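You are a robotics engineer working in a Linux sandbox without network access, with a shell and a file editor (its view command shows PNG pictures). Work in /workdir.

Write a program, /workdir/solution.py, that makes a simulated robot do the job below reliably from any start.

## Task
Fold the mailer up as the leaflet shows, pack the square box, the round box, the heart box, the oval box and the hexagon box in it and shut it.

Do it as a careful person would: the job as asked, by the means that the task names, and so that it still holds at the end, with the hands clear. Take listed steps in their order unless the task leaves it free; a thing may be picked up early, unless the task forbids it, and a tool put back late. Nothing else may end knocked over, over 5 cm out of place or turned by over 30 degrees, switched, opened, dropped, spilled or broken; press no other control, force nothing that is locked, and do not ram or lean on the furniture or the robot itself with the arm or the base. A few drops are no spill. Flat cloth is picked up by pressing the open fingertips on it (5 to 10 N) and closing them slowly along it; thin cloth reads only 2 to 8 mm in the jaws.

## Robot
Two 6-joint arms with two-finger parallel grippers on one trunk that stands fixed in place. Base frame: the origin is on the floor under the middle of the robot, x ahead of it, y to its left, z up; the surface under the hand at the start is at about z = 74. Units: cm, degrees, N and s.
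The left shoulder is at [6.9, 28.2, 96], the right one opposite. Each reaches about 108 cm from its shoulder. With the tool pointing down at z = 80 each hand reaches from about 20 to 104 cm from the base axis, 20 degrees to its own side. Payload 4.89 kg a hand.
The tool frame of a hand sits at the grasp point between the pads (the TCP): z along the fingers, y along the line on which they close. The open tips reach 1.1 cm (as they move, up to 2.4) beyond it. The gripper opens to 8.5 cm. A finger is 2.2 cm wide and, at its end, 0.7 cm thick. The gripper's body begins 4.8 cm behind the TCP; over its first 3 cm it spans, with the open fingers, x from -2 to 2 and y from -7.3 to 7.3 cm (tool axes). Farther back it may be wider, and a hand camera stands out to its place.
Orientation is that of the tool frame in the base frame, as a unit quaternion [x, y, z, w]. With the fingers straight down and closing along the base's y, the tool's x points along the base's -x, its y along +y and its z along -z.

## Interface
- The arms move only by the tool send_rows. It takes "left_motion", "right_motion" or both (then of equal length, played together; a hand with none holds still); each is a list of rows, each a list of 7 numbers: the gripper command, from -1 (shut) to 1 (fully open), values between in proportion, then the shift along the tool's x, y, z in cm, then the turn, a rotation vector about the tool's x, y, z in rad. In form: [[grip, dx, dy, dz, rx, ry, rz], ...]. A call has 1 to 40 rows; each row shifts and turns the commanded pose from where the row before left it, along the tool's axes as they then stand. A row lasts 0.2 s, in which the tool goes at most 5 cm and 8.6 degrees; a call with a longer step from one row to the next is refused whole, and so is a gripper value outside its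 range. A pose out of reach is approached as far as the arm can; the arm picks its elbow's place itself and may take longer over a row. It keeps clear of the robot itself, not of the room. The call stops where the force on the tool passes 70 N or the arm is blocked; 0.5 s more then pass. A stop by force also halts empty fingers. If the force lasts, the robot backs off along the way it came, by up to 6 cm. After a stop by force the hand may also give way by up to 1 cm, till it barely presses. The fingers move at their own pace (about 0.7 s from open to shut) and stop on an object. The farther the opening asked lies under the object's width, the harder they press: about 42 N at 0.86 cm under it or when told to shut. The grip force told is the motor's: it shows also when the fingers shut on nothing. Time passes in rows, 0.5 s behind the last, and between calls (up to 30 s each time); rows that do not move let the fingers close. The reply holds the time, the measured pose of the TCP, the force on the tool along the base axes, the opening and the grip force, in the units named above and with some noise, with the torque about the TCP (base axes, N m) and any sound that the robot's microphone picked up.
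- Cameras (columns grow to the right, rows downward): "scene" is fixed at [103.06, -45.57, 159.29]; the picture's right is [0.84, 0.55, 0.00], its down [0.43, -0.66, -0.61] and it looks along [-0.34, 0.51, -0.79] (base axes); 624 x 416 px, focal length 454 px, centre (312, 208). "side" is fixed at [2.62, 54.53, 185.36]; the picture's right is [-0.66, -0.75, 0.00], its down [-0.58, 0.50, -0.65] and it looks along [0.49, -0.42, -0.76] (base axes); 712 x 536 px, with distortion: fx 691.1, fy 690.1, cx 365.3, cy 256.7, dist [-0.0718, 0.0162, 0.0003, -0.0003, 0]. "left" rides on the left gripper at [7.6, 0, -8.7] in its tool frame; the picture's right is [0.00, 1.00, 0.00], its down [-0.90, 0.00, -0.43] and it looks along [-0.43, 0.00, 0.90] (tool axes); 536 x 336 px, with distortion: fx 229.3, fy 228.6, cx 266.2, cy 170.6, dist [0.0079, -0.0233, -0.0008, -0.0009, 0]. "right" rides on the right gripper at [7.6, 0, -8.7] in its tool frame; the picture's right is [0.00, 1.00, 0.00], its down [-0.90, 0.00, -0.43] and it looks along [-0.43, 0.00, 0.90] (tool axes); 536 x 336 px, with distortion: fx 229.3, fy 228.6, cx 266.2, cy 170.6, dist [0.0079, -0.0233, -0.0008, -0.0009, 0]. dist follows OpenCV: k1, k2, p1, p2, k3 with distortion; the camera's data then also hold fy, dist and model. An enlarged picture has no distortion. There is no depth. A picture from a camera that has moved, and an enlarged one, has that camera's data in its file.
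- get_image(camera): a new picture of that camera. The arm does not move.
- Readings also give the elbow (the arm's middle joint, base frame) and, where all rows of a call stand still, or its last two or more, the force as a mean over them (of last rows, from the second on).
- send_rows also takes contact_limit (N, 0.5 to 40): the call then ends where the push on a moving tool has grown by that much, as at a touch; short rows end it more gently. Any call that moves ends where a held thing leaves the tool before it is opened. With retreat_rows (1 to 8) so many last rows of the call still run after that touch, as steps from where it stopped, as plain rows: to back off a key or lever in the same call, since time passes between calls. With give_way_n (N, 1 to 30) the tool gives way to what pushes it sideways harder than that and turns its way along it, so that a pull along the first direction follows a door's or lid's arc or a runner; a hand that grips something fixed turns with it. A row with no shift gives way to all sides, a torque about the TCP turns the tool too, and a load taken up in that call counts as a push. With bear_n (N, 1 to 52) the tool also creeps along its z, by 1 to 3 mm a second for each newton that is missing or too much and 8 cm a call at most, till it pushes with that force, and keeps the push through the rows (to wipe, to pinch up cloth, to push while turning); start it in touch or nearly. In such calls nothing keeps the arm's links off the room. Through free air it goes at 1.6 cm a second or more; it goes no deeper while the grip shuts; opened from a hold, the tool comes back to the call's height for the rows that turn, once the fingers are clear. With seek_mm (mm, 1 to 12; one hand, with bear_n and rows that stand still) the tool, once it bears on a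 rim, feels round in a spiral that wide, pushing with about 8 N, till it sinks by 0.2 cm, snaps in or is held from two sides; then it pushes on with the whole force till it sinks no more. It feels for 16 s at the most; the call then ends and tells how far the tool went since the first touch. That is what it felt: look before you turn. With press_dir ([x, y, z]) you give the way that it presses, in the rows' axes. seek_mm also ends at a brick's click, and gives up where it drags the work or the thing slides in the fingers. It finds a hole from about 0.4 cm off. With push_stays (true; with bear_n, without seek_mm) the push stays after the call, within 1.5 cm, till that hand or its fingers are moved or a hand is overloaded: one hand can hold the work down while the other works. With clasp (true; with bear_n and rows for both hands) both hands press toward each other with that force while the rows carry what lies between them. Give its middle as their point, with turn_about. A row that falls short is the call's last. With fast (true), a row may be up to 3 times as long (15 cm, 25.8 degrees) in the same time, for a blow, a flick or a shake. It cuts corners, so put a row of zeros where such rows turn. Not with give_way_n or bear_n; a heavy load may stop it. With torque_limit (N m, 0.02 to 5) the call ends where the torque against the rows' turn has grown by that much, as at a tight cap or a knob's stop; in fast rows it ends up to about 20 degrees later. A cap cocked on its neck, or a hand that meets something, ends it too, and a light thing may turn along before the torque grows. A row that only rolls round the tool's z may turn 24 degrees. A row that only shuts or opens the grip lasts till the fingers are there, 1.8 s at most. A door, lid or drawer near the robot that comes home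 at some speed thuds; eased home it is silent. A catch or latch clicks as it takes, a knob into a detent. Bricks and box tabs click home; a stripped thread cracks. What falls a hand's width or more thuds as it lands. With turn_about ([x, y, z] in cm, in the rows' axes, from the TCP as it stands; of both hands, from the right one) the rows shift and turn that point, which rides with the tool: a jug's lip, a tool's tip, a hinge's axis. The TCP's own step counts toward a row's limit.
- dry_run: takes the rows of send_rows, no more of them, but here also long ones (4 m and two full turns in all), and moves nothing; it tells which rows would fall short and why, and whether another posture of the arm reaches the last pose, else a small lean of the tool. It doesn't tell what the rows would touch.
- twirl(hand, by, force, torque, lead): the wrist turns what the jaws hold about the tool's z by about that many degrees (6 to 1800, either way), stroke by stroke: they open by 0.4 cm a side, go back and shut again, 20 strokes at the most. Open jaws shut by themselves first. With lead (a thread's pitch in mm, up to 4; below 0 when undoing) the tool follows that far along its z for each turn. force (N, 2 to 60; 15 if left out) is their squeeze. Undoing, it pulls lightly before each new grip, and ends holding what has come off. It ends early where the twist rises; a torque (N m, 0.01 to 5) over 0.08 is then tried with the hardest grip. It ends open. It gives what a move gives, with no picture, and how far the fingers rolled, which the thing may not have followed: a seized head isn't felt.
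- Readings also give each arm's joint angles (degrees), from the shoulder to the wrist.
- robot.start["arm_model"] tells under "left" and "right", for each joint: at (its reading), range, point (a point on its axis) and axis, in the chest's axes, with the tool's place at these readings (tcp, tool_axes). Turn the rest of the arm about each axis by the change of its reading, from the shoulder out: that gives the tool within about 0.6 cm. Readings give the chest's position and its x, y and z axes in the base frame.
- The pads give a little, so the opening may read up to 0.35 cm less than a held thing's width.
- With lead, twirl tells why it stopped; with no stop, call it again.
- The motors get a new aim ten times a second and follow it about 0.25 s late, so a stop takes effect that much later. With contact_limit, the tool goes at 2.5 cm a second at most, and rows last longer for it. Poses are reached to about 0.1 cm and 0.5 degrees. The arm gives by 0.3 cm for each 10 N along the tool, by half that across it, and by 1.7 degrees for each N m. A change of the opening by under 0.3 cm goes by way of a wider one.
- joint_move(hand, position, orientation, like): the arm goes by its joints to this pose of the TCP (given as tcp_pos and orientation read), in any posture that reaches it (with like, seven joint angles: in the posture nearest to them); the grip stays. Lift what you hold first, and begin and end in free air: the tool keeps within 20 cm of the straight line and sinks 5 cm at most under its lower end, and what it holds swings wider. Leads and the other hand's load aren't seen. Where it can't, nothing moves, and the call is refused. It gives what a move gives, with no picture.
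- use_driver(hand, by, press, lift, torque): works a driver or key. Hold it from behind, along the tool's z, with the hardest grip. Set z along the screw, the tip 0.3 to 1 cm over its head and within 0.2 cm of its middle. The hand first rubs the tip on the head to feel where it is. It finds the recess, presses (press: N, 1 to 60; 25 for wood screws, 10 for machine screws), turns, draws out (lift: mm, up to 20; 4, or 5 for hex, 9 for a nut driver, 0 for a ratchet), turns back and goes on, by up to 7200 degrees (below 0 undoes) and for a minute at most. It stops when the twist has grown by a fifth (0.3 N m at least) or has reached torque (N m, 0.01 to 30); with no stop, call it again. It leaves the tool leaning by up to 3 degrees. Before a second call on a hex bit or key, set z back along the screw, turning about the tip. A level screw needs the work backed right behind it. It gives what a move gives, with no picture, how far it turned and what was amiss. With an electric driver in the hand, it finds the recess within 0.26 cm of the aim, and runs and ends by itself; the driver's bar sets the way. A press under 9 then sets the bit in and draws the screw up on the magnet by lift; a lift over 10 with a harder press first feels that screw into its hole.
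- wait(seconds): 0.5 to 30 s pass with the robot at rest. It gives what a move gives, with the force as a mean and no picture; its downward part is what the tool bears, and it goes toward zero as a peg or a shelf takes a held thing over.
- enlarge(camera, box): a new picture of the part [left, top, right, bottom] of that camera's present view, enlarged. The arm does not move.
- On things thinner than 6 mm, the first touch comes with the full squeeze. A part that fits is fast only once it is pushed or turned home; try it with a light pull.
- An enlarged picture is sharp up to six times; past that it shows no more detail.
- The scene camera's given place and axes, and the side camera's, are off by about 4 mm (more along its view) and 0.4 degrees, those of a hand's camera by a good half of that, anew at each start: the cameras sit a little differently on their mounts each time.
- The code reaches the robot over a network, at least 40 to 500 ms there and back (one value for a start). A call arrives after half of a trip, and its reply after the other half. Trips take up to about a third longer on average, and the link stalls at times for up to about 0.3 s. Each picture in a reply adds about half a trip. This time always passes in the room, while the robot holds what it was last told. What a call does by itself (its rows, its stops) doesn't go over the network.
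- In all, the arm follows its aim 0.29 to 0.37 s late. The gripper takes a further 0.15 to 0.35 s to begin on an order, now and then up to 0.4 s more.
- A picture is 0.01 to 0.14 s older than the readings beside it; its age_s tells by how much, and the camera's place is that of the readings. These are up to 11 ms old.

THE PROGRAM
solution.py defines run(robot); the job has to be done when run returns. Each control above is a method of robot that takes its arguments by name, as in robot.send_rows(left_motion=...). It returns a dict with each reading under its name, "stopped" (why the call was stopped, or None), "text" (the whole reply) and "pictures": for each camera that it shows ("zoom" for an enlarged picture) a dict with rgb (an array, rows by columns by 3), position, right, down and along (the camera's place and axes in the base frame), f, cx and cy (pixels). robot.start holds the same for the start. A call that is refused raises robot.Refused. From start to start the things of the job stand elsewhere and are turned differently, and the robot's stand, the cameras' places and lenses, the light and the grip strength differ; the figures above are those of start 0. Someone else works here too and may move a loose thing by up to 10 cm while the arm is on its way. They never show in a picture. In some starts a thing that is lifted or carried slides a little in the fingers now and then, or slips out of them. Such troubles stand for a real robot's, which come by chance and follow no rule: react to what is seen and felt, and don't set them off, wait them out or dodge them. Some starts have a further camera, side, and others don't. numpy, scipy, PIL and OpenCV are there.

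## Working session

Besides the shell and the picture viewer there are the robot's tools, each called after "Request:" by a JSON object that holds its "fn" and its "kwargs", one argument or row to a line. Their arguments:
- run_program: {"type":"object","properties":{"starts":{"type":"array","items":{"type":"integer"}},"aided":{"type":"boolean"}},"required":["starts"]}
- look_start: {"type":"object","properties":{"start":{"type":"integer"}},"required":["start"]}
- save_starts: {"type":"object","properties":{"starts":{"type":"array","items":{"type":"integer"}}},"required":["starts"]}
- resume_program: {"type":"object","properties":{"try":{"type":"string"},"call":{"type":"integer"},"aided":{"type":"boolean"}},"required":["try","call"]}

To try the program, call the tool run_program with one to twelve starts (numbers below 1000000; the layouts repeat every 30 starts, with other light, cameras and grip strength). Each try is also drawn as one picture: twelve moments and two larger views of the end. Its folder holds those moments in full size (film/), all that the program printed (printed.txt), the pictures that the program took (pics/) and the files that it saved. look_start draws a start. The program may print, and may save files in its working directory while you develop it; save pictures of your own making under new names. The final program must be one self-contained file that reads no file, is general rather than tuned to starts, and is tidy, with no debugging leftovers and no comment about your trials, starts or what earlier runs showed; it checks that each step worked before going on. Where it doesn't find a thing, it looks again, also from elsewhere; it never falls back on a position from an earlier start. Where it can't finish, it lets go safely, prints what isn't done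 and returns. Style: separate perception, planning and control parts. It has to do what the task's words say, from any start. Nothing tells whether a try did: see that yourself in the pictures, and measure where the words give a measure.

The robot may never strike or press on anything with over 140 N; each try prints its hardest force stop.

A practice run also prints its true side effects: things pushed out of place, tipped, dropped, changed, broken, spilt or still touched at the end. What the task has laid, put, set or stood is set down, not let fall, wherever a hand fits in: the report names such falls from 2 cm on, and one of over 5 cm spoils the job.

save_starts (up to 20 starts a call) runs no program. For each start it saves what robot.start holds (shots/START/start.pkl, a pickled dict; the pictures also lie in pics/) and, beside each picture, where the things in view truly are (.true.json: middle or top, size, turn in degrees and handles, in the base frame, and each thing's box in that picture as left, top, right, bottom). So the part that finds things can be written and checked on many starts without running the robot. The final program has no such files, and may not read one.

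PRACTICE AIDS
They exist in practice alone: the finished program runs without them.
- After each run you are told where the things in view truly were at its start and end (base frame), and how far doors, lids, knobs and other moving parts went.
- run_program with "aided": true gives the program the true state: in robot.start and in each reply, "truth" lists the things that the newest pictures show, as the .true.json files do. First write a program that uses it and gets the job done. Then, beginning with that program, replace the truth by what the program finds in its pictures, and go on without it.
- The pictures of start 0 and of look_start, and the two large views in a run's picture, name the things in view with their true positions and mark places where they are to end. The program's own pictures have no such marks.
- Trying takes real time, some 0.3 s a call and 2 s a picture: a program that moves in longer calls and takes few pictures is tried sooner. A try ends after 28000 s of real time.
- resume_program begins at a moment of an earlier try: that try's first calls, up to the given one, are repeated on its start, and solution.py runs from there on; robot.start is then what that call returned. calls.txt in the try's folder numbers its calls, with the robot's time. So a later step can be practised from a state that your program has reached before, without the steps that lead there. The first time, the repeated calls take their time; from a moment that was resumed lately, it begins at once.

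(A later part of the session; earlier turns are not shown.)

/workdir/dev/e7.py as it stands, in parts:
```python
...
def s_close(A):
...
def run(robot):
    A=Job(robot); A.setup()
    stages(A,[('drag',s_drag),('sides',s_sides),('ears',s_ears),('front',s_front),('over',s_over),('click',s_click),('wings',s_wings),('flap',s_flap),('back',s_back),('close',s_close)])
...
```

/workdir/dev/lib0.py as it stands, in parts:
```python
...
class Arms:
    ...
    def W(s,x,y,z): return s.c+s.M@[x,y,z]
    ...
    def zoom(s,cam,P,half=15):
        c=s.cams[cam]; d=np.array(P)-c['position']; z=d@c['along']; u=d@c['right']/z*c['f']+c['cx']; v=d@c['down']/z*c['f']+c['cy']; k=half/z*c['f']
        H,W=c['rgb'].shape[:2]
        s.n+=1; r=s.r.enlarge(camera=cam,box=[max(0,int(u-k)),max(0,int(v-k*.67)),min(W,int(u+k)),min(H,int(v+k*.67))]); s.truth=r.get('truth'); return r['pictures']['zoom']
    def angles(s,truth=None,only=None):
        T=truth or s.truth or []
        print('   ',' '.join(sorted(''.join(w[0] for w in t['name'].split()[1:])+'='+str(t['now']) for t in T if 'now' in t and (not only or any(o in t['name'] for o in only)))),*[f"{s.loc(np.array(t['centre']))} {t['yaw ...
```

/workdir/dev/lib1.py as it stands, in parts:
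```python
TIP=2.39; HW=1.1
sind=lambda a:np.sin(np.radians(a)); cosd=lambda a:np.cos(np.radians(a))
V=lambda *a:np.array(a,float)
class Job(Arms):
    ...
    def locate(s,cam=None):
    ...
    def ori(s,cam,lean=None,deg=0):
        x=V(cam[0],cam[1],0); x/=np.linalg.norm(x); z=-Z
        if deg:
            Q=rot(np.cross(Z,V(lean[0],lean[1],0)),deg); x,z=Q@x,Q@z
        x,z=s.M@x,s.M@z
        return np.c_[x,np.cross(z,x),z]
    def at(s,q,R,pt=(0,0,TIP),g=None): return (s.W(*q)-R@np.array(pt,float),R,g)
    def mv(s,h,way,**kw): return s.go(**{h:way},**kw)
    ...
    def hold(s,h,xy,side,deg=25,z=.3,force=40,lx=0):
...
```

```bash
cd /workdir; cat dev/e7.py; cat dev/ck.py; cat build.py; cat dev/kin.py
```

```text
def s_drag(A):
    A.locate(); L,F=A.LID,A.FRONT
    A.watch=['side','ear']
    for k in range(3):
        A.drag(A.c+(V(68.1,-9,74)-A.c)*1.2,0)
        A.go(**{F:[A.at((0,-12,20),A.ori((0,-1),(0,-1),20),g=1)]},say=0); A.locate(F)
        if abs(A.c[0]-68.1)<.5: break
def s_sides(A):
    L,F=A.LID,A.FRONT
    A.hold(L,(0,5.5),1,force=40)
    for sx in(-1,1):
        A.lift(F,(sx*9.15,2),(sx,0),4.1,A.ori((-1,0),(0,-1),8),pre=13,top=42)
        A.fold(F,(sx*9.15,0),(sx,0),4.1,A.ori((-1,0),(0,-1),30),160,hold=8)
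def s_ears(A):
    L,F=A.LID,A.FRONT
    for sx in(-1,1): A.ear(F,sx,-1,A.ori((0,-1),(0,-1),15))
    A.mv(L,[A.up(L),A.at((0,16,12),A.ori((0,1)))],say=0)
    A.hold(F,(0,-3),-1,force=20)
    for sx in(-1,1): A.ear(L,sx,1,A.ori((0,1),(0,1),15))
    A.mv(F,[A.up(F),A.at((0,-14,16),A.ori((0,-1),(0,-1),20),g=1)],say=0); A.pic(F); A.angles()
def s_front(A):
    L,F=A.LID,A.FRONT
    A.locate(F); A.watch=['wall','front ear','side']
    h=F; pt=V(-HW,0,TIP); O=lambda d:A.ori((0,-1),(0,-1),d)
    A.mv(F,[A.at((0,-18,12),O(0),g=-1)],say=0)
    A.hold(L,(0,-8.3),1,deg=35,force=40)
    A.lift(F,(0,-11.6),(0,-1),4.3,O(2),pre=15,top=48)
    q=lambda r,z,d:A.at((0,-11.6-r,z),O(d),pt)
    A.mv(h,[q(4.2,.15,3),q(3.8,.3,8),q(3.0,.9,20),q(2.0,1.8,25),q(.7,2.9,25)]+[(None,)]*10,step=.5)
    A.mv(h,[q(2.2,2.2,20),q(5,2,0),q(5,9,0)],step=1.5)
    A.hold(L,(0,3.5),1,force=30)
    R=A.ori((-1,0),(0,-1),30)
    for sx in(-1,1):
        q=lambda x,z:A.at((sx*x,-1,z),R,A.low(R,V(-sx,0,0)))
        A.mv(h,[A.up(h),q(11,9),q(11,2.8)],say=0); A.mv(h,[q(9.0,2.8)]+[(None,)]*4,step=.5); A.mv(h,[q(11,2.8),q(11,9)])
    A.mv(h,[A.at((0,-16.6,9),O(0),pt),A.at((0,-16.6,1),O(0),pt)],say=0)
    H,n=V(0,-7.15,0),V(0,-1,0); Ln=8.75; e=lambda r,z,d=0: A.at(H+n*r+Z*z,O(d),pt)
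    P=lambda c,r,d:e(r*cosd(c),r*sind(c),d)
    A.mv(h,[e(7.2,1.1,25),P(20,7.0,25)]+[(None,)]*2,step=.5)
    A.mv(h,[P(35,6.9,25)]+[(None,)]*2,step=.5)
    A.mv(h,[P(45,6.9,25),P(60,6.9,25)]+[(None,)]*2,step=.7)
    A.mv(h,[P(75,6.9,25),P(89,7.0,25)]+[(None,)]*2,step=.7)
    arc=lambda a,r=3.1:e(-r*sind(a)+.15*cosd(a),4.25+r*cosd(a)+.15*sind(a),25-a/6)
    A.mv(h,[arc(a) for a in(15,30,45)]+[(None,)]*2,step=.8)
    A.mv(h,[arc(a) for a in(60,70)]+[(None,)]*15,step=.8)
    A.mv(h,[arc(30),P(75,7.3,25),P(55,9,25),P(50,14,25)],step=1.5)
    A.zoom('scene',A.W(0,-7,3),12); A.angles()
PX=-4.5
def s_over(A):
    h=A.FRONT
    def O(y,z,t,w):
        R=A.ori((-1,0),(0,-1),t); sg=np.sign((A.M.T@R)[1,1])
        return A.at((PX,y,z),R,V(0,-sg*w/2,tipz(w)),w/4.25-1)
    S=[(None,)]*2
    A.mv(h,[O(-16,9,45,3.2),O(-14,4.2,45,3.2)]+S)
    for y,z,t,w in((-10,4.2,45,3.2),(-7.5,3.7,45,3.2),(-7.4,3.4,30,3.2),(-7.35,3,15,3.2),(-7.35,2.3,0,3.2)):
        A.mv(h,[O(y,z,t,w)]+S,step=.6,turn=4)
    A.mv(h,[O(-7.7,2.3,0,3.2)],say=0);A.mv(h,[(None,None,2.5/4.25-1)])
    A.mv(h,[O(-7.35,1.2,0,2.5)]+S,step=.4)
    A.mv(h,[O(-7.35,1.1,0,1.6)[:2]],say=0); A.mv(h,[(None,None,-1)]); print(A.last[h+'_gripper_force'])
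    A.mv(h,[O(-7.35,1.1,0,.95)[:2]+(-1,)]+S)
def s_click(A):
    h,L=A.FRONT,A.LID;S=[(None,)]*2; A.strict=False
    R=A.ori((0,1),(0,1),25); q=lambda z:A.at((6,-6.6,z),R,A.low(R))
    A.mv(L,[A.up(L,9),q(9)]+S)
    A.mv(L,[q(5.5)]+S)
    for z in(3.0,2.5,2.0):
        A.mv(L,[q(z)]+S,step=.5)
        if A.F(L)[2]>42: break
    A.mv(h,[(None,None,.7/4.25-1)]+S)
    A.mv(h,[(None,None,2.2/4.25-1)]+S)
    A.mv(h,[A.up(h,12)]);A.mv(L,[A.up(L,12)])
    A.zoom('scene',A.W(0,-7,3),12); A.angles()
def s_wings(A):
    L,F=A.LID,A.FRONT; A.strict=True
    A.mv(F,[A.at((0,-14,16),A.ori((0,-1),(0,-1),20),g=-1)],say=0)
    A.mv(L,[A.at((0,22,22),A.ori((0,1),(0,1),10),g=1)],say=0); A.locate(L); A.watch=['wing','flap','back wall','lid']
    A.hold(F,(0,14),-1,deg=20,force=40)
    for sx in(-1,1):
        A.lift(L,(sx*8.7,17.5),(sx,0),3.3,A.ori((-1,0),(0,1),8),pre=13,top=45)
        A.fold(L,(sx*8.7,19.5),(sx,0),3.3,A.ori((-1,0),(0,1),30),170,hold=8)
def s_flap(A):
    L,F=A.LID,A.FRONT
    A.lift(L,(0,24.58),(0,1),3.3,A.ori((0,1),(0,1),2),pre=16,top=48)
    A.fold(L,(0,24.58),(0,1),3.3,A.ori((0,1),(0,1),3),175,hold=8)
    A.mv(F,[A.up(F),A.at((0,-14,16),A.ori((0,-1),(0,-1),20),g=-1)],say=0)
    A.mv(L,[A.at((0,22,22),A.ori((0,1),(0,1),10),g=1)],say=0); A.pic(L); A.angles()
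    A.zoom('scene',A.W(0,8,3),22)
def s_back(A):
    L,F=A.LID,A.FRONT; S=[(None,)]*2
    A.mv(F,[A.at((0,-14,16),A.ori((0,-1),(0,-1),20),g=-1)],say=0); A.locate(L); A.watch=['left lid wing','flap','back wall','lid']
    A.hold(F,(2.5,3.5),-1,deg=30,force=40,lx=.6)
    def O(t,o=-5): return A.M@rot(X,-t)@rot(Y,-o)@A.M.T@A.ori((0,-1))
    pt=V(0,0,TIP-1.0); e=lambda y,z,t,g=None:A.at((-8.5,y,z),O(t),pt,g)
    A.mv(L,[A.at((-8.5,20,16),A.ori((-1,0)),g=2.5/4.25-1),e(18,10,43),e(14.9,2.4,43)],say=0)
    A.mv(L,[(None,None,-1)])
    def P(b,slope):
        q=V(7.15,.15)+4.12*V(cosd(b),sind(b))+3.63*V(cosd(slope),sind(slope))+2.25*V(-sind(slope),cosd(slope))
        return e(*q,43-slope)
    for b in(30,60,80,96): A.mv(L,[P(b-d,(b-d)*.62) for d in(14,7,0)]+S,step=.7)
    A.mv(L,[(None,)]*35)
    A.mv(L,[P(b,58) for b in(80,65,50)]+S,step=1)
    A.mv(L,[(None,None,2.5/4.25-1)]); A.sync(L)
    A.mv(F,[A.up(F),A.at((4,-16,16),A.ori((0,-1),(0,-1),20),g=-1)],say=0)
    A.mv(L,[(A.p[L]+A.M@V(0,-2.5,4),),(A.p[L]+A.M@V(-6,0,14),)])
    A.zoom('scene',A.W(0,8,5),18); A.angles()
def s_close(A):
    L,F=A.LID,A.FRONT; S=[(None,)]*2; A.locate(F); A.watch=['wing','flap','back wall','lid','back ear']
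    A.hold(F,(0,-6.95),-1,deg=35,z=4.4,force=30)
    def O(y,z,t,w=0,sd=1):
        R=A.ori((-1,0),(0,1),t); sg=np.sign((A.M.T@R)[1,1])
        return A.at((0,y,z),R,V(0,sg*(w/2 if sd>0 else -.75),tipz(w)),w/4.25-1)
    P=lambda a,r,t:O(10.1+r*cosd(a),3+r*sind(a),t,0,-1)
    A.mv(L,[A.at((-14,14,26),A.ori((-1,0)),g=-1),O(24,22,25),P(25,14.5,25)]+S,say=0)
    A.mv(L,[P(36,12.8,25),P(50,12,25),P(65,11.5,25)]+S,step=1)
    A.mv(L,[P(80,11,25),P(95,11,25),P(106,11,25)]+S*5,step=1)
    A.mv(L,[P(85,9,35),P(70,5,45),O(11.5,2.2,45)]+S,step=1)
    for y,z in((9.6,2.4),(8.8,2.8)): A.mv(L,[O(y,z,45)]+S,step=.5)
    R=A.ori((0,-1),(0,-1),20); q=lambda y,z:A.at((0,y,z),R,V(-HW,0,TIP))
    A.mv(L,[O(9.6,2.4,45)],step=.5)
    A.mv(F,[(A.p[F]+Z*2,),q(-9,6),q(-8.5,3.2),q(-7.3,3.2)],step=1.5)
    for y,z in((8.3,2.9),(7.4,3.0)): A.mv(L,[O(y,z,45)]+S,step=.5)
    A.zoom('scene',A.W(0,3,6),18)
    A.mv(L,[O(7.2,3.0,45,w) for w in np.linspace(0,8.5,12)]+S,step=.5)
    for t in(35,25,18,12,8,4): A.mv(L,[O(7.0,3.2,t,8.5)]+S,turn=4); print('   backstop',A.M.T@A.F(F))
    A.zoom('scene',A.W(0,0,3),14); A.angles()
    A.mv(L,[(None,)]*38)
    A.mv(L,[O(8.5,3.5,5,8.5),O(8.5,14,5,8.5)]+S,step=1)
    A.mv(F,[q(-10,3),q(-14,14)],say=0)
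    A.zoom('scene',A.W(0,0,3),14); A.angles()
    A.mv(L,[(None,)]*40,say=0)
    A.zoom('scene',A.W(0,0,3),14); A.angles()
def run(robot):
    A=Job(robot); A.setup()
    stages(A,[('drag',s_drag),('sides',s_sides),('ears',s_ears),('front',s_front),('over',s_over),('click',s_click),('wings',s_wings),('flap',s_flap),('back',s_back),('close',s_close)])
LOUD=['close']
import pickle,base64,contextlib
def stages(A,steps):
    """steps: list of (name,fn); resumes after RESUME name when STATE is set"""
    i0=0
    if STATE:
        st=pickle.loads(base64.b64decode(STATE)); A.__dict__.update(st)
        i0=[n for n,_ in steps].index(FROM)
    for n,f in steps[i0:]:
        pickle.dump({k:v for k,v in A.__dict__.items() if k not in('r','last','truth')},open(f'ck_{n}.pkl','wb'))
        print(f'==== {n} (resume at call {A.n})')
        if n in LOUD: f(A)
        else:
            with open(f'log_{n}.txt','w') as o, contextlib.redirect_stdout(o): f(A)
            print(''.join(open(f'log_{n}.txt').readlines()[-1:]),end='')
        if n==UNTIL: break
    pickle.dump({k:v for k,v in A.__dict__.items() if k not in('r','last','truth')},open(f'ck_END.pkl','wb')); print('END at call',A.n)
"""build.py exp.py [until] [try ckname [from]]"""
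import sys,base64,pickle,glob
exp=sys.argv[1]; until=sys.argv[2] if len(sys.argv)>2 else ''
st='';fr=''
if len(sys.argv)>3:
    d=glob.glob(f'runs/{sys.argv[3]}*')[0]; b=open(f'{d}/ck_{sys.argv[4]}.pkl','rb').read(); st=base64.b64encode(b).decode(); fr=sys.argv[5] if len(sys.argv)>5 else sys.argv[4]
    print('resume',d[5:],'call',pickle.loads(b)['n'])
src=''.join(open(f).read() for f in('dev/lib0.py','dev/lib1.py','dev/ck.py',exp))
open('solution.py','w').write(src+f'\nSTATE={st!r}\nFROM={fr!r}\nUNTIL={until!r}\n')
import numpy as np,pickle
from scipy.spatial.transform import Rotation as Rot
MODEL=pickle.load(open('/workdir/shots/5/start.pkl','rb'))['arm_model']; CH=np.array([0,0,96.])
def fk(h,q):
    m=MODEL[h]; R=np.eye(3); t=CH.copy(); P=[];A=[]
    for i in range(7):
        p,a=np.array(m['point'][i]),np.array(m['axis'][i]); P.append(R@p+t); A.append(R@a)
        if i!=2:
            Q=Rot.from_rotvec(a*np.radians(q[i]-m['at'][i])).as_matrix(); t=t+R@(p-Q@p); R=R@Q
    return R@m['tcp']+t,R@np.array(m['tool_axes']).T,np.array(P),np.array(A)
def ik(h,p,R,q=None):
    q=np.array(MODEL[h]['at'] if q is None else q,float)
    for it in range(60):
        p0,R0,P,A=fk(h,q); e=np.r_[p-p0,Rot.from_matrix(R@R0.T).as_rotvec()*30]
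        if np.linalg.norm(e)<.02: break
        J=np.r_[np.cross(A,p0-P).T,A.T*30]; d=J.T@np.linalg.solve(J@J.T+np.eye(6)*1,e); d*=min(1,.3/np.abs(d).max()); q+=np.degrees(d)
        q[3]=max(q[3],2)
    return q,np.linalg.norm(e)
def caps(h,q):
    p,R,P,A=fk(h,q); x,y,z=R.T; u=lambda v:v/np.linalg.norm(v)
    w3=p-24.2*z; a4=u(P[5]-P[4]); a5=u(w3-P[5])
    return dict(fore=(P[3],P[4],4.2),w1=(P[4]-1.5*a4,P[5],4.2),w2=(P[5]-1.5*a5,w3,4.2),w3=(w3-1.5*z,p-10*z,4.2),kn=(p-6.5*z-4.5*y,p-6.5*z+4.5*y,2.1),
      cam=(p-9.7*z+8*x,p-12*z+4*x,2.4),box=(p-9.5*z-4*x,p-12*z-4*x,2.0),fin=(p-5*z,p+1.2*z,1.4))
def seg(a,b,c,d):
    t=np.linspace(0,1,12)[:,None]; P=a+(b-a)*t; s=np.clip((P-c)@(d-c)/((d-c)@(d-c)),0,1)[:,None]; return np.linalg.norm(P-c-s*(d-c),axis=1).min()
def clear(ql,qr):
    L,R=caps('left',ql),caps('right',qr)
    return min((round(seg(a[0],a[1],b[0],b[1])-a[2]-b[2],1),k,j) for k,a in L.items() for j,b in R.items())
```

View /workdir/pics/m.png

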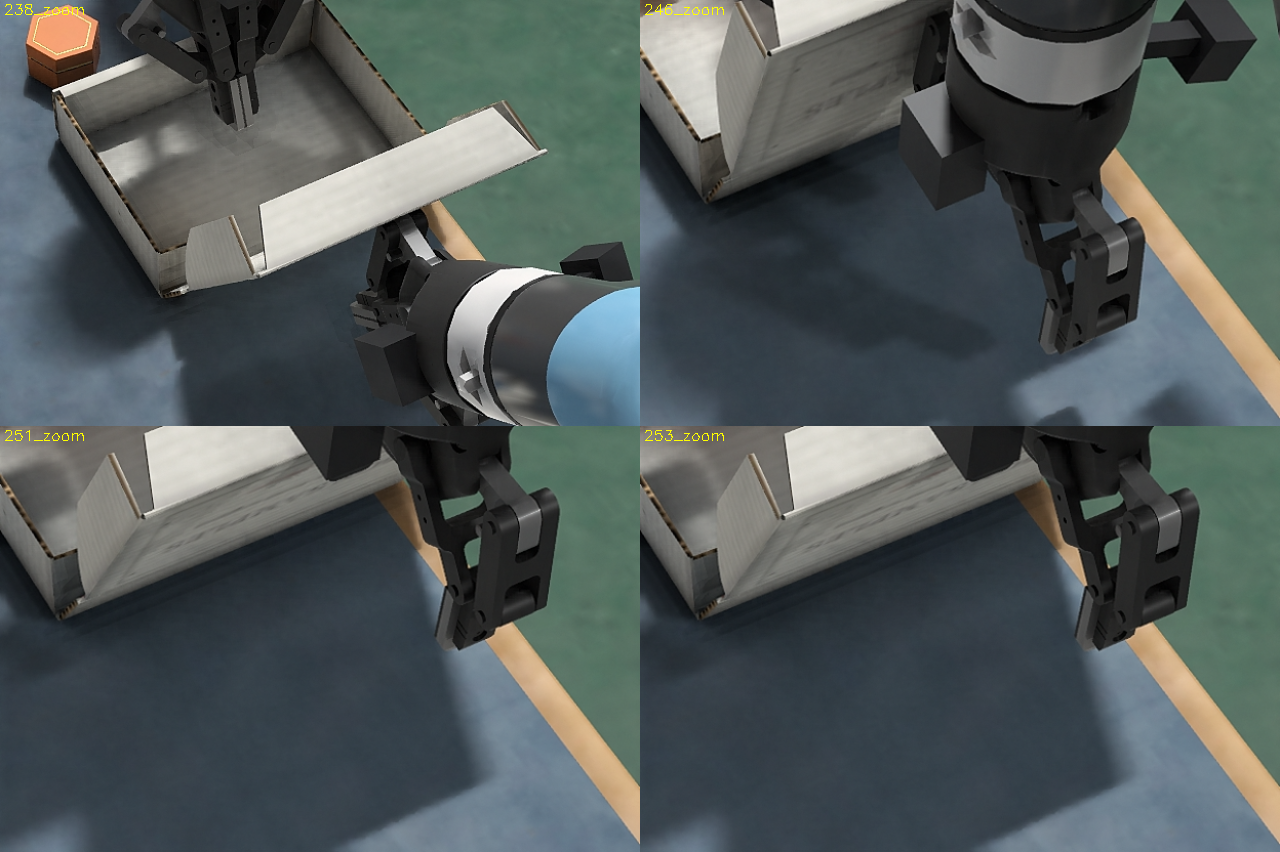

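```bash
cd /workdir; cat runs/035_start5/printed.txt | cut -c1-220; ls runs/035_start5 runs/035_start5/pics; ls start0/pics; cat shots/5/pics/000_scene.true.json | head -c 5000
```

```text
==== back (resume at call 162)
    fw=89.3 iw=86.6 l=-2.8 lbe=85.2 lf=102.9 llw=94.3 ls=89.3 rs=89.3 wt=92.4 [-0.1 -0.1  0.1] 0.0 0
==== close (resume at call 180)
located [68.4 -9.2 74. ] -0.37943670141895325
hold 2 [-2.4  -0.02 26.9 ] [-0.08 -6.19  4.94]
[187] t=458.7 l p=[-0.01 16.68 15.16] err=[-0.01  0.03 -0.11] re=0.2 F=[-0.21  0.9  -0.4 ] o=0.0 
    l=0.1 lf=102.9 llw=94.3 rlw=97.4 [0.  0.  0.3] 0.0 1
[188] t=463.3 l p=[-0.04  8.92 15.25] err=[-0.04  0.16 -0.17] re=0.3 F=[0.6 0.4 0.3] o=0.0 
    l=4.8 lf=102.9 llw=94.3 rlw=97.4 [0.1 0.  0.3] 0.0 1
[189] t=467.7 l p=[ 0.02 13.29  3.76] err=[ 0.02  0.1  -0.13] re=0.3 F=[-0.4  0.5  0.2] o=0.0 
    bw=63.0 l=0.8 lbe=87.3 llw=94.3 rbe=87.3 rlw=97.4 [0.1 0.  0.2] 0.0 0
[190] t=469.9 l p=[-0.04 11.33  3.98] err=[-0.04  0.04 -0.11] re=0.3 F=[ 0.7  0.4 -0.1] o=0.0 
    bw=70.5 l=1.4 lbe=87.9 llw=94.3 rbe=87.9 rlw=97.4 [0.1 0.  0.2] 0.0 0
[191] t=471.5 l p=[-0.07 10.55  4.38] err=[-0.07  0.06 -0.11] re=0.3 F=[ 0.5  0.5 -0.4] o=0.0 
    bw=73.3 l=1.7 lbe=88.2 llw=94.3 rbe=88.2 rlw=97.4 [0.1 0.  0.3] 0.0 1
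[192] t=472.7 l p=[-0.13 11.34  3.98] err=[-0.13  0.05 -0.11] re=0.3 F=[0.2 0.6 1.2] o=0.0 
    bw=70.3 l=1.7 lbe=87.9 llw=94.3 rbe=87.9 rlw=97.4 [0.1 0.  0.2] 0.0 0
[193] t=475.1 r p=[-0.15 -9.26  4.79] err=[-0.15 -0.11 -0.28] re=0.5 F=[-0.5  0.2 -0.7] o=0.0 
    bw=54.8 l=-0.6 lf=102.9 rlw=97.4 [ 0.13 -4.9   0.1 ] 0.0 0
[194] t=477.8 l p=[-0.03 10.12  4.4 ] err=[-0.03  0.13 -0.19] re=0.3 F=[-0.2 -0.7 -0.4] o=0.0 
    bw=54.8 l=-0.6 lf=102.9 rlw=97.4 [ 0.14 -6.4   0.2 ] 0.0 0
[195] t=479.4 l p=[0.02 9.2  4.58] err=[ 0.02  0.11 -0.11] re=0.3 F=[-0.31  0.8  -0.6 ] o=0.0 
    bw=54.7 l=-0.7 lf=102.9 rlw=97.4 [ 0.25 -7.6   0.1 ] 0.0 0
[197] t=483.3 l p=[-0.12  5.11  6.65] err=[-0.12  0.13 -0.14] re=0.6 F=[ 0.2  0.  -0.2] o=8.5 
    bw=55.3 l=-0.7 lbe=86.6 rbe=86.6 [  0.18 -11.9    0.9 ] 0.0 6
[198] t=485.1 l p=[-0.09  4.23  6.36] err=[-0.09  0.08 -0.18] re=0.2 F=[-0.1 -0.  -1. ] o=8.5 
    bw=55.5 l=-0.7 lbe=86.6 lf=102.9 rbe=86.6 rlw=97.4 [  0.2 -14.6   0.6] 1.0 4
   backstop [-0.5 -0.1  0.2]
[199] t=486.9 l p=[-0.    3.7   5.86] err=[-0.    0.09 -0.14] re=0.2 F=[ 0.09  0.8  -0.4 ] o=8.5 
    bw=58.6 l=0.7 lbe=86.9 lf=102.9 llw=94.3 rbe=86.9 rlw=97.4 [  0.31 -16.1    0.1 ] 1.0 0
   backstop [-0.1 -0.1  0.1]
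[200] t=488.6 l p=[-0.    3.45  5.43] err=[-0.    0.15 -0.13] re=0.4 F=[ 0.09  0.8  -1.  ] o=8.5 
    bw=59.3 l=3.0 lbe=86.9 lf=102.9 llw=94.3 rbe=86.9 rlw=97.4 [  0.31 -16.1    0.1 ] 1.0 0
   backstop [ 1.5  -0.29  0.9 ]
[201] t=490.2 l p=[-0.07  3.22  5.05] err=[-0.07  0.15 -0.11] re=0.4 F=[-0.4  0.6  0.7] o=8.5 
    bw=60.2 l=5.8 lbe=87.0 lf=102.9 llw=94.3 rbe=87.0 rlw=97.4 [  0.31 -16.1    0.1 ] 0.0 0
   backstop [-0.1 -0.6  1.3]
[202] t=491.6 l p=[-0.03  3.05  4.69] err=[-0.03  0.1  -0.19] re=0.3 F=[ 0.79  0.81 -0.1 ] o=8.5 
    bw=61.0 l=7.2 lbe=87.1 lf=102.9 llw=94.3 rbe=87.1 rlw=97.3 [  0.31 -16.     0.1 ] 0.0 0
   backstop [-0.09 -0.9   0.8 ]
[203] t=493.0 l p=[-0.08  2.99  4.41] err=[-0.08  0.15 -0.19] re=0.4 F=[ 0.59  1.1  -0.4 ] o=8.5 
    bw=61.7 l=8.7 lbe=87.2 lf=102.9 llw=94.3 rbe=87.2 rlw=97.3 [  0.31 -16.     0.1 ] 0.0 0
   backstop [ 0.51 -0.9   1.9 ]
    bw=61.7 l=8.7 lbe=87.2 lf=102.9 llw=94.3 ls=89.4 rbe=87.2 rlw=97.3 rs=89.3 [  0.31 -16.     0.1 ] 0.0 0
[205] t=501.6 l p=[-0.07  2.99  4.42] err=[-0.07  0.15 -0.18] re=0.4 F=[-0.11  1.1   0.  ] o=8.5 
    bw=61.8 l=8.7 lbe=87.2 lf=102.9 llw=94.3 rbe=87.2 rlw=97.3 [  0.31 -16.     0.1 ] 0.0 0
[206] t=505.4 l p=[ 0.05  4.55 15.27] err=[ 0.05  0.19 -0.2 ] re=0.2 F=[-0.1  0.5  0.1] o=8.5 
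    bw=60.5 l=4.3 lbe=87.0 lf=102.9 llw=94.3 rbe=87.0 rlw=97.3 [  0.31 -16.     0.1 ] 0.0 0
    bw=58.8 fw=89.3 iw=86.7 l=3.4 lf=102.9 llw=94.3 ls=89.3 rlw=97.3 wt=92.3 [  0.31 -16.6    0.1 ] 0.0 0
    bw=58.7 fw=89.3 iw=86.7 l=3.3 lf=102.9 llw=94.3 ls=89.3 rlw=97.3 wt=92.3 [  0.31 -16.6    0.1 ] 0.0 0
END at call 210
runs/035_start5:
calls.txt
ck_END.pkl
ck_back.pkl
ck_close.pkl
film
film.png
log_back.txt
pics
printed.txt
solution.py

runs/035_start5/pics:
201_zoom.json
201_zoom.png
203_left.json
203_left.png
220_zoom.json
220_zoom.png
221_right.json
221_right.png
238_zoom.json
238_zoom.png
246_zoom.json
246_zoom.png
251_zoom.json
251_zoom.png
253_zoom.json
253_zoom.png
000_left.json
000_left.png
000_right.json
000_right.png
000_scene.json
000_scene.png
000_side.json
000_side.png
{"time_s": 0.0, "things": [{"name": "mailer", "centre": [73.7, -2.5, 74.1], "size": [18.3, 14.3, 0.3], "yaw": 0.0, "tilt": 0, "foot_top_z": [74.0, 74.3], "box": [291, 185, 373, 248]}, {"name": "square box", "centre": [66.2, -36.5, 75.5], "size": [4.2, 4.2, 3.0], "yaw": -59.0, "tilt": 0, "foot_top_z": [74.0, 77.0], "box": [292, 118, 310, 136]}, {"name": "mailer inside", "top": [73.7, -2.3, 74.3], "size": [15.6, 10.6], "yaw": 0.0}, {"name": "round box", "centre": [92.2, 17.1, 75.5], "size": [4.4, 4.4, 3.0], "yaw": 73.0, "tilt": 0, "foot_top_z": [74.0, 77.0], "box": [294, 292, 313, 315]}, {"name": "heart box", "centre": [89.2, -29.6, 75.3], "size": [5.0, 4.6, 2.6], "yaw": 21.0, "tilt": 0, "foot_top_z": [74.0, 76.6], "box": [237, 160, 253, 177]}, {"name": "oval box", "centre": [83.8, 35.6, 75.4], "size": [5.4, 3.6, 2.8], "yaw": -90.0, "tilt": 0, "foot_top_z": [74.0, 76.8], "box": [366, 345, 387, 373]}, {"name": "hexagon box", "centre": [74.8, -29.4, 75.5], "size": [5.0, 4.3, 3.0], "yaw": 115.0, "tilt":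 0, "foot_top_z": [74.0, 77.0], "box": [278, 141, 294, 159]}, {"name": "mailer left lid wing", "centre": [63.5, 15.7, 74.1], "handles": [[62.5, 16.6, 74.1]], "moves": "turns", "axis": [0.0, 1.0, 0.0], "pivot": [65.0, 15.5, 74.1], "now": 0.0, "shut_open": [90.0, 0.0], "box": [382, 234, 415, 271]}, {"name": "mailer lid flap", "centre": [73.7, 23.7, 74.1], "handles": [[73.7, 24.6, 74.1]], "moves": "turns", "axis": [1.0, 0.0, 0.0], "pivot": [73.7, 22.1, 74.1], "now": 0.0, "shut_open": [90.0, 0.0], "box": [352, 275, 412, 314]}, {"name": "mailer lid", "centre": [73.7, 15.5, 74.1], "moves": "turns", "axis": [1.0, 0.0, 0.0], "pivot": [73.7, 8.8, 74.1], "now": 0.0, "shut_open": [90.0, 0.0], "box": [323, 233, 410, 305]}, {"name": "mailer left back ear", "centre": [62.5, 6.7, 74.1], "handles": [[63.4, 8.4, 74.1]], "moves": "turns", "axis": [1.0, 0.0, 0.0], "pivot": [62.4, 4.4, 74.1], "now": 0.0, "shut_open": [90.0, 0.0], "box": [374, 215, 391, 234]}, {"name": "mailer inner wall", "centre": [73.7, -16.4, 74.1], "handles": [[73.7, -17.6, 74.1]], "moves": "turns", "axis": [-1.0, 0.0, 0.0], "pivot": [73.7, -14.4, 74.1], "now": 0.0, "shut_open": [90.0, 0.0], "box": [280, 166, 338, 196]}, {"name": "mailer wall top", "centre": [73.7, -14.1, 74.1], "moves": "turns", "axis": [-1.0, 0.0, 0.0], "pivot": [73.7, -13.7, 74.1], "now": -0.0, "shut_open": [90.0, 0.0], "box": [284, 174, 339, 198]}, {"name": "mailer back wall", "centre": [73.7, 6.8, 74.1], "moves": "turns", "axis": [1.0, 0.0, 0.0], "pivot": [73.7, 4.7, 74.1], "now": -0.0, "shut_open": [90.0, 0.0], "box": [314, 221, 382, 261]}, {"name": "mailer front wall", "centre": [73.7, -11.7, 74.1], "moves": "turns", "axis": [-1.0, 0.0, 0.0], "pivot": [73.7, -9.6, 74.1], "now": -0.0, "shut_open": [90.0, 0.0], "box": [284, 175, 347, 209]}, {"name":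 "mailer left front ear", "centre": [62.5, -11.8, 74.1], "handles": [[63.3, -13.8, 74.1]], "moves": "turns", "axis": [-1.0, 0.0, 0.0], "pivot": [62.4, -9.3, 74.1], "now": -0.0, "shut_open": [90.0, 0.0], "box": [339, 170, 359, 185]}]}
```

```bash
cd /workdir; python3 - <<'E'
s=open('dev/e7.py').read()
a=s.index('def s_close'); b=s.index('def run(')
new='''def s_close(A):
    L,F=A.LID,A.FRONT; S=[(None,)]*2; A.locate(F); A.watch=['wing','flap','back wall','lid','back ear','inner']
    A.hold(F,(0,-7.05),-1,deg=35,z=4.4,force=20)
    def O(y,z,t):
        R=A.ori((0,1),(0,1),t)
        return A.at((0,y,z),R,V(-HW,0,TIP),-1)
    r=11
    P=lambda a,t=25,r=r:O(7.15+(4.12+r)*cosd(a)+.15*sind(a),.15+(4.12+r)*sind(a)-.15*cosd(a),t)
    Q=lambda a,t,d=.15:O(7.15+r*cosd(a)+d*sind(a),4.27+r*sind(a)-d*cosd(a),t)
    A.mv(L,[O(27,22,25),P(25,25,13)]+S,say=0)
    A.mv(L,[P(36,25,12.5),P(50,25,11.5),P(65)]+S,step=1)
    A.mv(L,[P(78),P(90)]+S,step=1)
    for a in(105,120,135,150): A.mv(L,[Q(a-7,25),Q(a,25)]+S,step=1)
    A.zoom('scene',A.W(0,0,6),16)
    A.mv(L,[(None,)]*30)
    A.mv(F,[(A.p[F]+Z*1.2,),(A.p[F]+A.M@V(0,-8,5),)],step=1.5)
    for a in(158,165,171,176,180): A.mv(L,[Q(a,15)]+S,step=.7)
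    A.mv(L,[Q(180,15,-.2)]+S,step=.7)
    A.zoom('scene',A.W(0,0,3),14); A.angles()
    A.mv(L,[(None,)]*38)
    A.mv(L,[Q(175,15)]+S,step=.5)
    A.mv(L,[Q(165,15)]+S,step=.5)
    A.mv(L,[O(8,22,15)]+S,step=1)
    A.zoom('scene',A.W(0,0,3),14); A.angles()
    A.mv(L,[(None,)]*40,say=0)
    A.zoom('scene',A.W(0,0,3),14); A.angles()
'''
open('dev/e7.py','w').write(s[:a]+new+s[b:])
E
python3 build.py dev/e7.py - 032 back
```

```text
resume 032_start5 call 162
```

Request:
{"fn": "resume_program", "kwargs": {
  "try": "032_start5",
  "call": 162,
  "aided": true
}}

```text
start 5: the program crashed; ended at 441 s after 16 calls; force stops 0; side effects: mailer is still touched; picture: runs/036_start5/film.png
truly, at the start (base frame, cm): mailer middle [73.7, -2.5, 74.1], turned 0.0 degrees; square box middle [66.2, -36.5, 75.5], turned -59.0 degrees; mailer inside top [73.7, -2.3, 74.3], turned 0.0 degrees; round box middle [92.2, 17.1, 75.5], turned 73.0 degrees; heart box middle [89.2, -29.6, 75.3], turned 21.0 degrees; oval box middle [83.8, 35.6, 75.4], turned -90.0 degrees; hexagon box middle [74.8, -29.4, 75.5], turned 115.0 degrees; mailer left lid wing middle [63.5, 15.7, 74.1], turned to 0.0 degrees (shut 90.0, open 0.0); mailer lid flap middle [73.7, 23.7, 74.1], turned to 0.0 degrees (shut 90.0, open 0.0); mailer lid middle [73.7, 15.5, 74.1], turned to 0.0 degrees (shut 90.0, open 0.0); mailer left back ear middle [62.5, 6.7, 74.1], turned to 0.0 degrees (shut 90.0, open 0.0); mailer inner wall middle [73.7, -16.4, 74.1], turned to 0.0 degrees (shut 90.0, open 0.0); mailer wall top middle [73.7, -14.1, 74.1], turned to -0.0 degrees (shut 90.0, open 0.0); mailer back wall middle [73.7, 6.8, 74.1], turned to -0.0 degrees (shut 90.0, open 0.0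); mailer front wall middle [73.7, -11.7, 74.1], turned to -0.0 degrees (shut 90.0, open 0.0); mailer left front ear middle [62.5, -11.8, 74.1], turned to -0.0 degrees (shut 90.0, open 0.0)
truly, at the end (base frame, cm): mailer middle [68.5, -8.9, 74.1], turned -2.0 degrees; square box middle [66.2, -36.5, 75.5], turned -59.0 degrees; mailer inside top [68.5, -8.8, 74.3], turned -2.0 degrees; round box middle [92.2, 17.1, 75.5], turned 73.0 degrees; heart box middle [89.2, -29.6, 75.3], turned 21.0 degrees; oval box middle [83.8, 35.6, 75.4], turned -90.0 degrees; hexagon box middle [74.8, -29.4, 75.5], turned 115.0 degrees; mailer right back ear middle [75.5, -2.1, 76.2], turned to 85.1 degrees (shut 90.0, open 0.0); mailer back wall middle [68.7, -0.3, 75.5], turned to 42.7 degrees (shut 90.0, open 0.0); mailer left lid wing middle [60.4, 6.6, 81.8], turned to 94.7 degrees (shut 90.0, open 0.0); mailer right side middle [77.6, -9.2, 76.2], turned to 89.3 degrees (shut 90.0, open 0.0); mailer left back ear middle [61.8, -1.7, 76.2], turned to 85.1 degrees (shut 90.0, open 0.0); mailer inner wall middle [68.3, -15.4, 76.2], turned to 86.4 degrees (shut 90.0, open 0.0); mailer wall top middle [68.3, -15.8, 78.2], turned to 92.6 degrees (shut 90.0, open 0.0); mailer front wall middle [68.2, -16.1, 76.2], turned to 89.3 degrees (shut 90.0, open 0.0); mailer left side middle [59.3, -8.7, 76.2], turned to 89.3 degrees (shut 90.0, open 0.0)
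truly, parts that move: mailer left lid wing turns from 90 (shut) to 0 (open) degrees: 0 at the start, 0 to 99.3 on the way, 94.7 at the end; mailer lid flap turns from 90 (shut) to 0 (open) degrees: 0 at the start, 0 to 103 on the way, 103 at the end; mailer lid turns from 90 (shut) to 0 (open) degrees: 0 at the start, -29.5 to 0 on the way, -2.6 at the end; mailer left back ear turns from 90 (shut) to 0 (open) degrees: 0 at the start, 0 to 89.5 on the way, 85.1 at the end; mailer inner wall turns from 90 (shut) to 0 (open) degrees: 0 at the start, 0 to 86.4 on the way, 86.4 at the end; mailer wall top turns from 90 (shut) to 0 (open) degrees: -0 at the start, -0 to 92.9 on the way, 92.6 at the end; mailer back wall turns from 90 (shut) to 0 (open) degrees: -0 at the start, -0.1 to 90 on the way, 42.7 at the end; mailer front wall turns from 90 (shut) to 0 (open) degrees: -0 at the start, -0 to 89.3 on the way, 89.3 at the end
==== back (resume at call 162)
Traceback (most recent call last):
  File "solution.py", line 322, in run
    stages(A,[('drag',s_drag),('sides',s_sides),('ears',s_ears),('front',s_front),('over',s_over),('click',s_click),('wings',s_wings),('flap',s_flap),('back',s_back),('close',s_close)])
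    ~~~~~~^^^^^^^^^^^^^^^^^^^^^^^^^^^^^^^^^^^^^^^^^^^^^^^^^^^^^^^^^^^^^^^^^^^^^^^^^^^^^^^^^^^^^^^^^^^^^^^^^^^^^^^^^^^^^^^^^^^^^^^^^^^^^^^^^^^^^^^^^^^^^^^^^^^^^^^^^^^^^^^^^^^^^^^^^^^^^^^
  File "solution.py", line 184, in stages
    with open(f'log_{n}.txt','w') as o, contextlib.redirect_stdout(o): f(A)
                                                                       ~^^^
  File "solution.py", line 290, in s_back
    A.mv(L,[(None,None,2.5/4.25-1)]); A.sync(L)
    ~~~~^^^^^^^^^^^^^^^^^^^^^^^^^^^^
  File "solution.py", line 97, in mv
    def mv(s,h,way,**kw): return s.go(**{h:way},**kw)
                                 ~~~~^^^^^^^^^^^^^^^^
  File "solution.py", line 52, in go
    if s.strict: raise RuntimeError('short')
                 ^^^^^^^^^^^^^^^^^^^^^^^^^^^
RuntimeError: short
```

```bash
cd /workdir; tail -4 runs/036_start5/log_back.txt | cut -c1-200; sed -i 's|    A.mv(L,\[(None,None,2.5/4.25-1)\]); A.sync(L)|    A.strict=False; A.mv(L,[(None,None,2.5/4.25-1)]); A.sync(L); A.strict=True|' dev/e7.py; python3 build.py dev/e7.py - 032 back
```

```text
    bw=59.6 l=-2.6 llw=94.7 [0.  0.1 0.1] -2.0 0
[178] t=440.6 l p=[-8.19  9.13  9.33] err=[ 0.19 -0.33  0.42] re=2.9 F=[-0.3  0.2  0.3] o=2.49 
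    bw=42.7 llw=94.7 [0.  0.2 0.1] -2.0 0
SHORT left [-8.19  9.13  9.33] [-8.38  9.46  8.91]
resume 032_start5 call 162
```

Request:
{"fn": "resume_program", "kwargs": {
  "try": "032_start5",
  "call": 162,
  "aided": true
}}

```text
start 5: the program crashed; ended at 456 s after 25 calls; force stops 0; side effects: mailer roll is still touched; picture: runs/037_start5/film.png
truly, at the start (base frame, cm): mailer middle [73.7, -2.5, 74.1], turned 0.0 degrees; square box middle [66.2, -36.5, 75.5], turned -59.0 degrees; mailer inside top [73.7, -2.3, 74.3], turned 0.0 degrees; round box middle [92.2, 17.1, 75.5], turned 73.0 degrees; heart box middle [89.2, -29.6, 75.3], turned 21.0 degrees; oval box middle [83.8, 35.6, 75.4], turned -90.0 degrees; hexagon box middle [74.8, -29.4, 75.5], turned 115.0 degrees; mailer left lid wing middle [63.5, 15.7, 74.1], turned to 0.0 degrees (shut 90.0, open 0.0); mailer lid flap middle [73.7, 23.7, 74.1], turned to 0.0 degrees (shut 90.0, open 0.0); mailer lid middle [73.7, 15.5, 74.1], turned to 0.0 degrees (shut 90.0, open 0.0); mailer left back ear middle [62.5, 6.7, 74.1], turned to 0.0 degrees (shut 90.0, open 0.0); mailer inner wall middle [73.7, -16.4, 74.1], turned to 0.0 degrees (shut 90.0, open 0.0); mailer wall top middle [73.7, -14.1, 74.1], turned to -0.0 degrees (shut 90.0, open 0.0); mailer back wall middle [73.7, 6.8, 74.1], turned to -0.0 degrees (shut 90.0, open 0.0); mailer front wall middle [73.7, -11.7, 74.1], turned to -0.0 degrees (shut 90.0, open 0.0); mailer left front ear middle [62.5, -11.8, 74.1], turned to -0.0 degrees (shut 90.0, open 0.0)
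truly, at the end (base frame, cm): mailer middle [68.4, -9.1, 74.1], turned -1.0 degrees; square box middle [66.2, -36.5, 75.5], turned -59.0 degrees; mailer inside top [68.4, -9.0, 74.3], turned -1.0 degrees; round box middle [92.2, 17.1, 75.5], turned 73.0 degrees; heart box middle [89.2, -29.6, 75.3], turned 21.0 degrees; oval box middle [83.8, 35.6, 75.4], turned -90.0 degrees; hexagon box middle [74.8, -29.4, 75.5], turned 115.0 degrees; mailer wall top middle [68.3, -16.0, 78.2], turned to 92.5 degrees (shut 90.0, open 0.0); mailer front wall middle [68.3, -16.3, 76.2], turned to 89.3 degrees (shut 90.0, open 0.0); mailer inner wall middle [68.3, -15.6, 76.2], turned to 86.5 degrees (shut 90.0, open 0.0); mailer left side middle [59.2, -9.0, 76.2], turned to 89.4 degrees (shut 90.0, open 0.0); mailer right side middle [77.6, -9.2, 76.2], turned to 89.4 degrees (shut 90.0, open 0.0); mailer lid flap middle [68.6, 9.6, 86.8], turned to 102.9 degrees (shut 90.0, open 0.0); mailer left lid wing middle [60.0, 5.3, 82.7], turned to 94.5 degrees (shut 90.0, open 0.0); mailer left back ear middle [61.7, -2.0, 76.2], turned to 85.3 degrees (shut 90.0, open 0.0); mailer right back ear middle [75.3, -2.2, 76.2], turned to 85.3 degrees (shut 90.0, open 0.0)
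truly, parts that move: mailer left lid wing turns from 90 (shut) to 0 (open) degrees: 0 at the start, 0 to 99.3 on the way, 94.5 at the end; mailer lid flap turns from 90 (shut) to 0 (open) degrees: 0 at the start, 0 to 103 on the way, 102.9 at the end; mailer lid turns from 90 (shut) to 0 (open) degrees: 0 at the start, -30.2 to 5.9 on the way, -2.6 at the end; mailer left back ear turns from 90 (shut) to 0 (open) degrees: 0 at the start, 0 to 90 on the way, 85.3 at the end; mailer inner wall turns from 90 (shut) to 0 (open) degrees: 0 at the start, 0 to 86.5 on the way, 86.5 at the end; mailer wall top turns from 90 (shut) to 0 (open) degrees: -0 at the start, -0 to 92.9 on the way, 92.5 at the end; mailer back wall turns from 90 (shut) to 0 (open) degrees: -0 at the start, -0.1 to 90.6 on the way, 44.1 at the end; mailer front wall turns from 90 (shut) to 0 (open) degrees: -0 at the start, -0 to 89.3 on the way, 89.3 at the end
==== back (resume at call 162)
    fw=89.3 iw=86.4 l=-2.6 lbe=85.3 lf=102.9 llw=94.5 ls=89.3 rs=89.3 wt=92.6 [-0.1  0.   0.1] -1.0 0
==== close (resume at call 181)
located [68.4 -9.1 74. ] -0.7588401242685023
hold 2 [ 0.01 -1.   18.2 ] [ 0.   -6.27  4.94]
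[187] ['left hand out of reach, approached as far as the arm can: row 10 (row 10: joint 6 at its end (1 is at the shoulder); short by 0.8 cm and 8.0 degrees)']
SHORT left [-8.2  17.26 23.31] [-0.   24.74  8.95]
Traceback (most recent call last):
  File "solution.py", line 322, in run
    stages(A,[('drag',s_drag),('sides',s_sides),('ears',s_ears),('front',s_front),('over',s_over),('click',s_click),('wings',s_wings),('flap',s_flap),('back',s_back),('close',s_close)])
    ~~~~~~^^^^^^^^^^^^^^^^^^^^^^^^^^^^^^^^^^^^^^^^^^^^^^^^^^^^^^^^^^^^^^^^^^^^^^^^^^^^^^^^^^^^^^^^^^^^^^^^^^^^^^^^^^^^^^^^^^^^^^^^^^^^^^^^^^^^^^^^^^^^^^^^^^^^^^^^^^^^^^^^^^^^^^^^^^^^^^^
  File "solution.py", line 182, in stages
    if n in LOUD: f(A)
                  ~^^^
  File "solution.py", line 303, in s_close
    A.mv(L,[O(27,22,25),P(25,25,13)]+S,say=0)
    ~~~~^^^^^^^^^^^^^^^^^^^^^^^^^^^^^^^^^^^^^
  File "solution.py", line 97, in mv
    def mv(s,h,way,**kw): return s.go(**{h:way},**kw)
                                 ~~~~^^^^^^^^^^^^^^^^
  File "solution.py", line 52, in go
    if s.strict: raise RuntimeError('short')
                 ^^^^^^^^^^^^^^^^^^^^^^^^^^^
RuntimeError: short
```

```bash
cd /workdir; sed -i 's|A.mv(L,\[O(27,22,25),P(25,25,13)\]+S,say=0)|A.mv(L,[A.at((-14,18,26),A.ori((-1,0)),g=-1),O(27,22,25),P(25,25,13)]+S,say=0)|' dev/e7.py; python3 build.py dev/e7.py - 037 close
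```

```text
resume 037_start5 call 181
```

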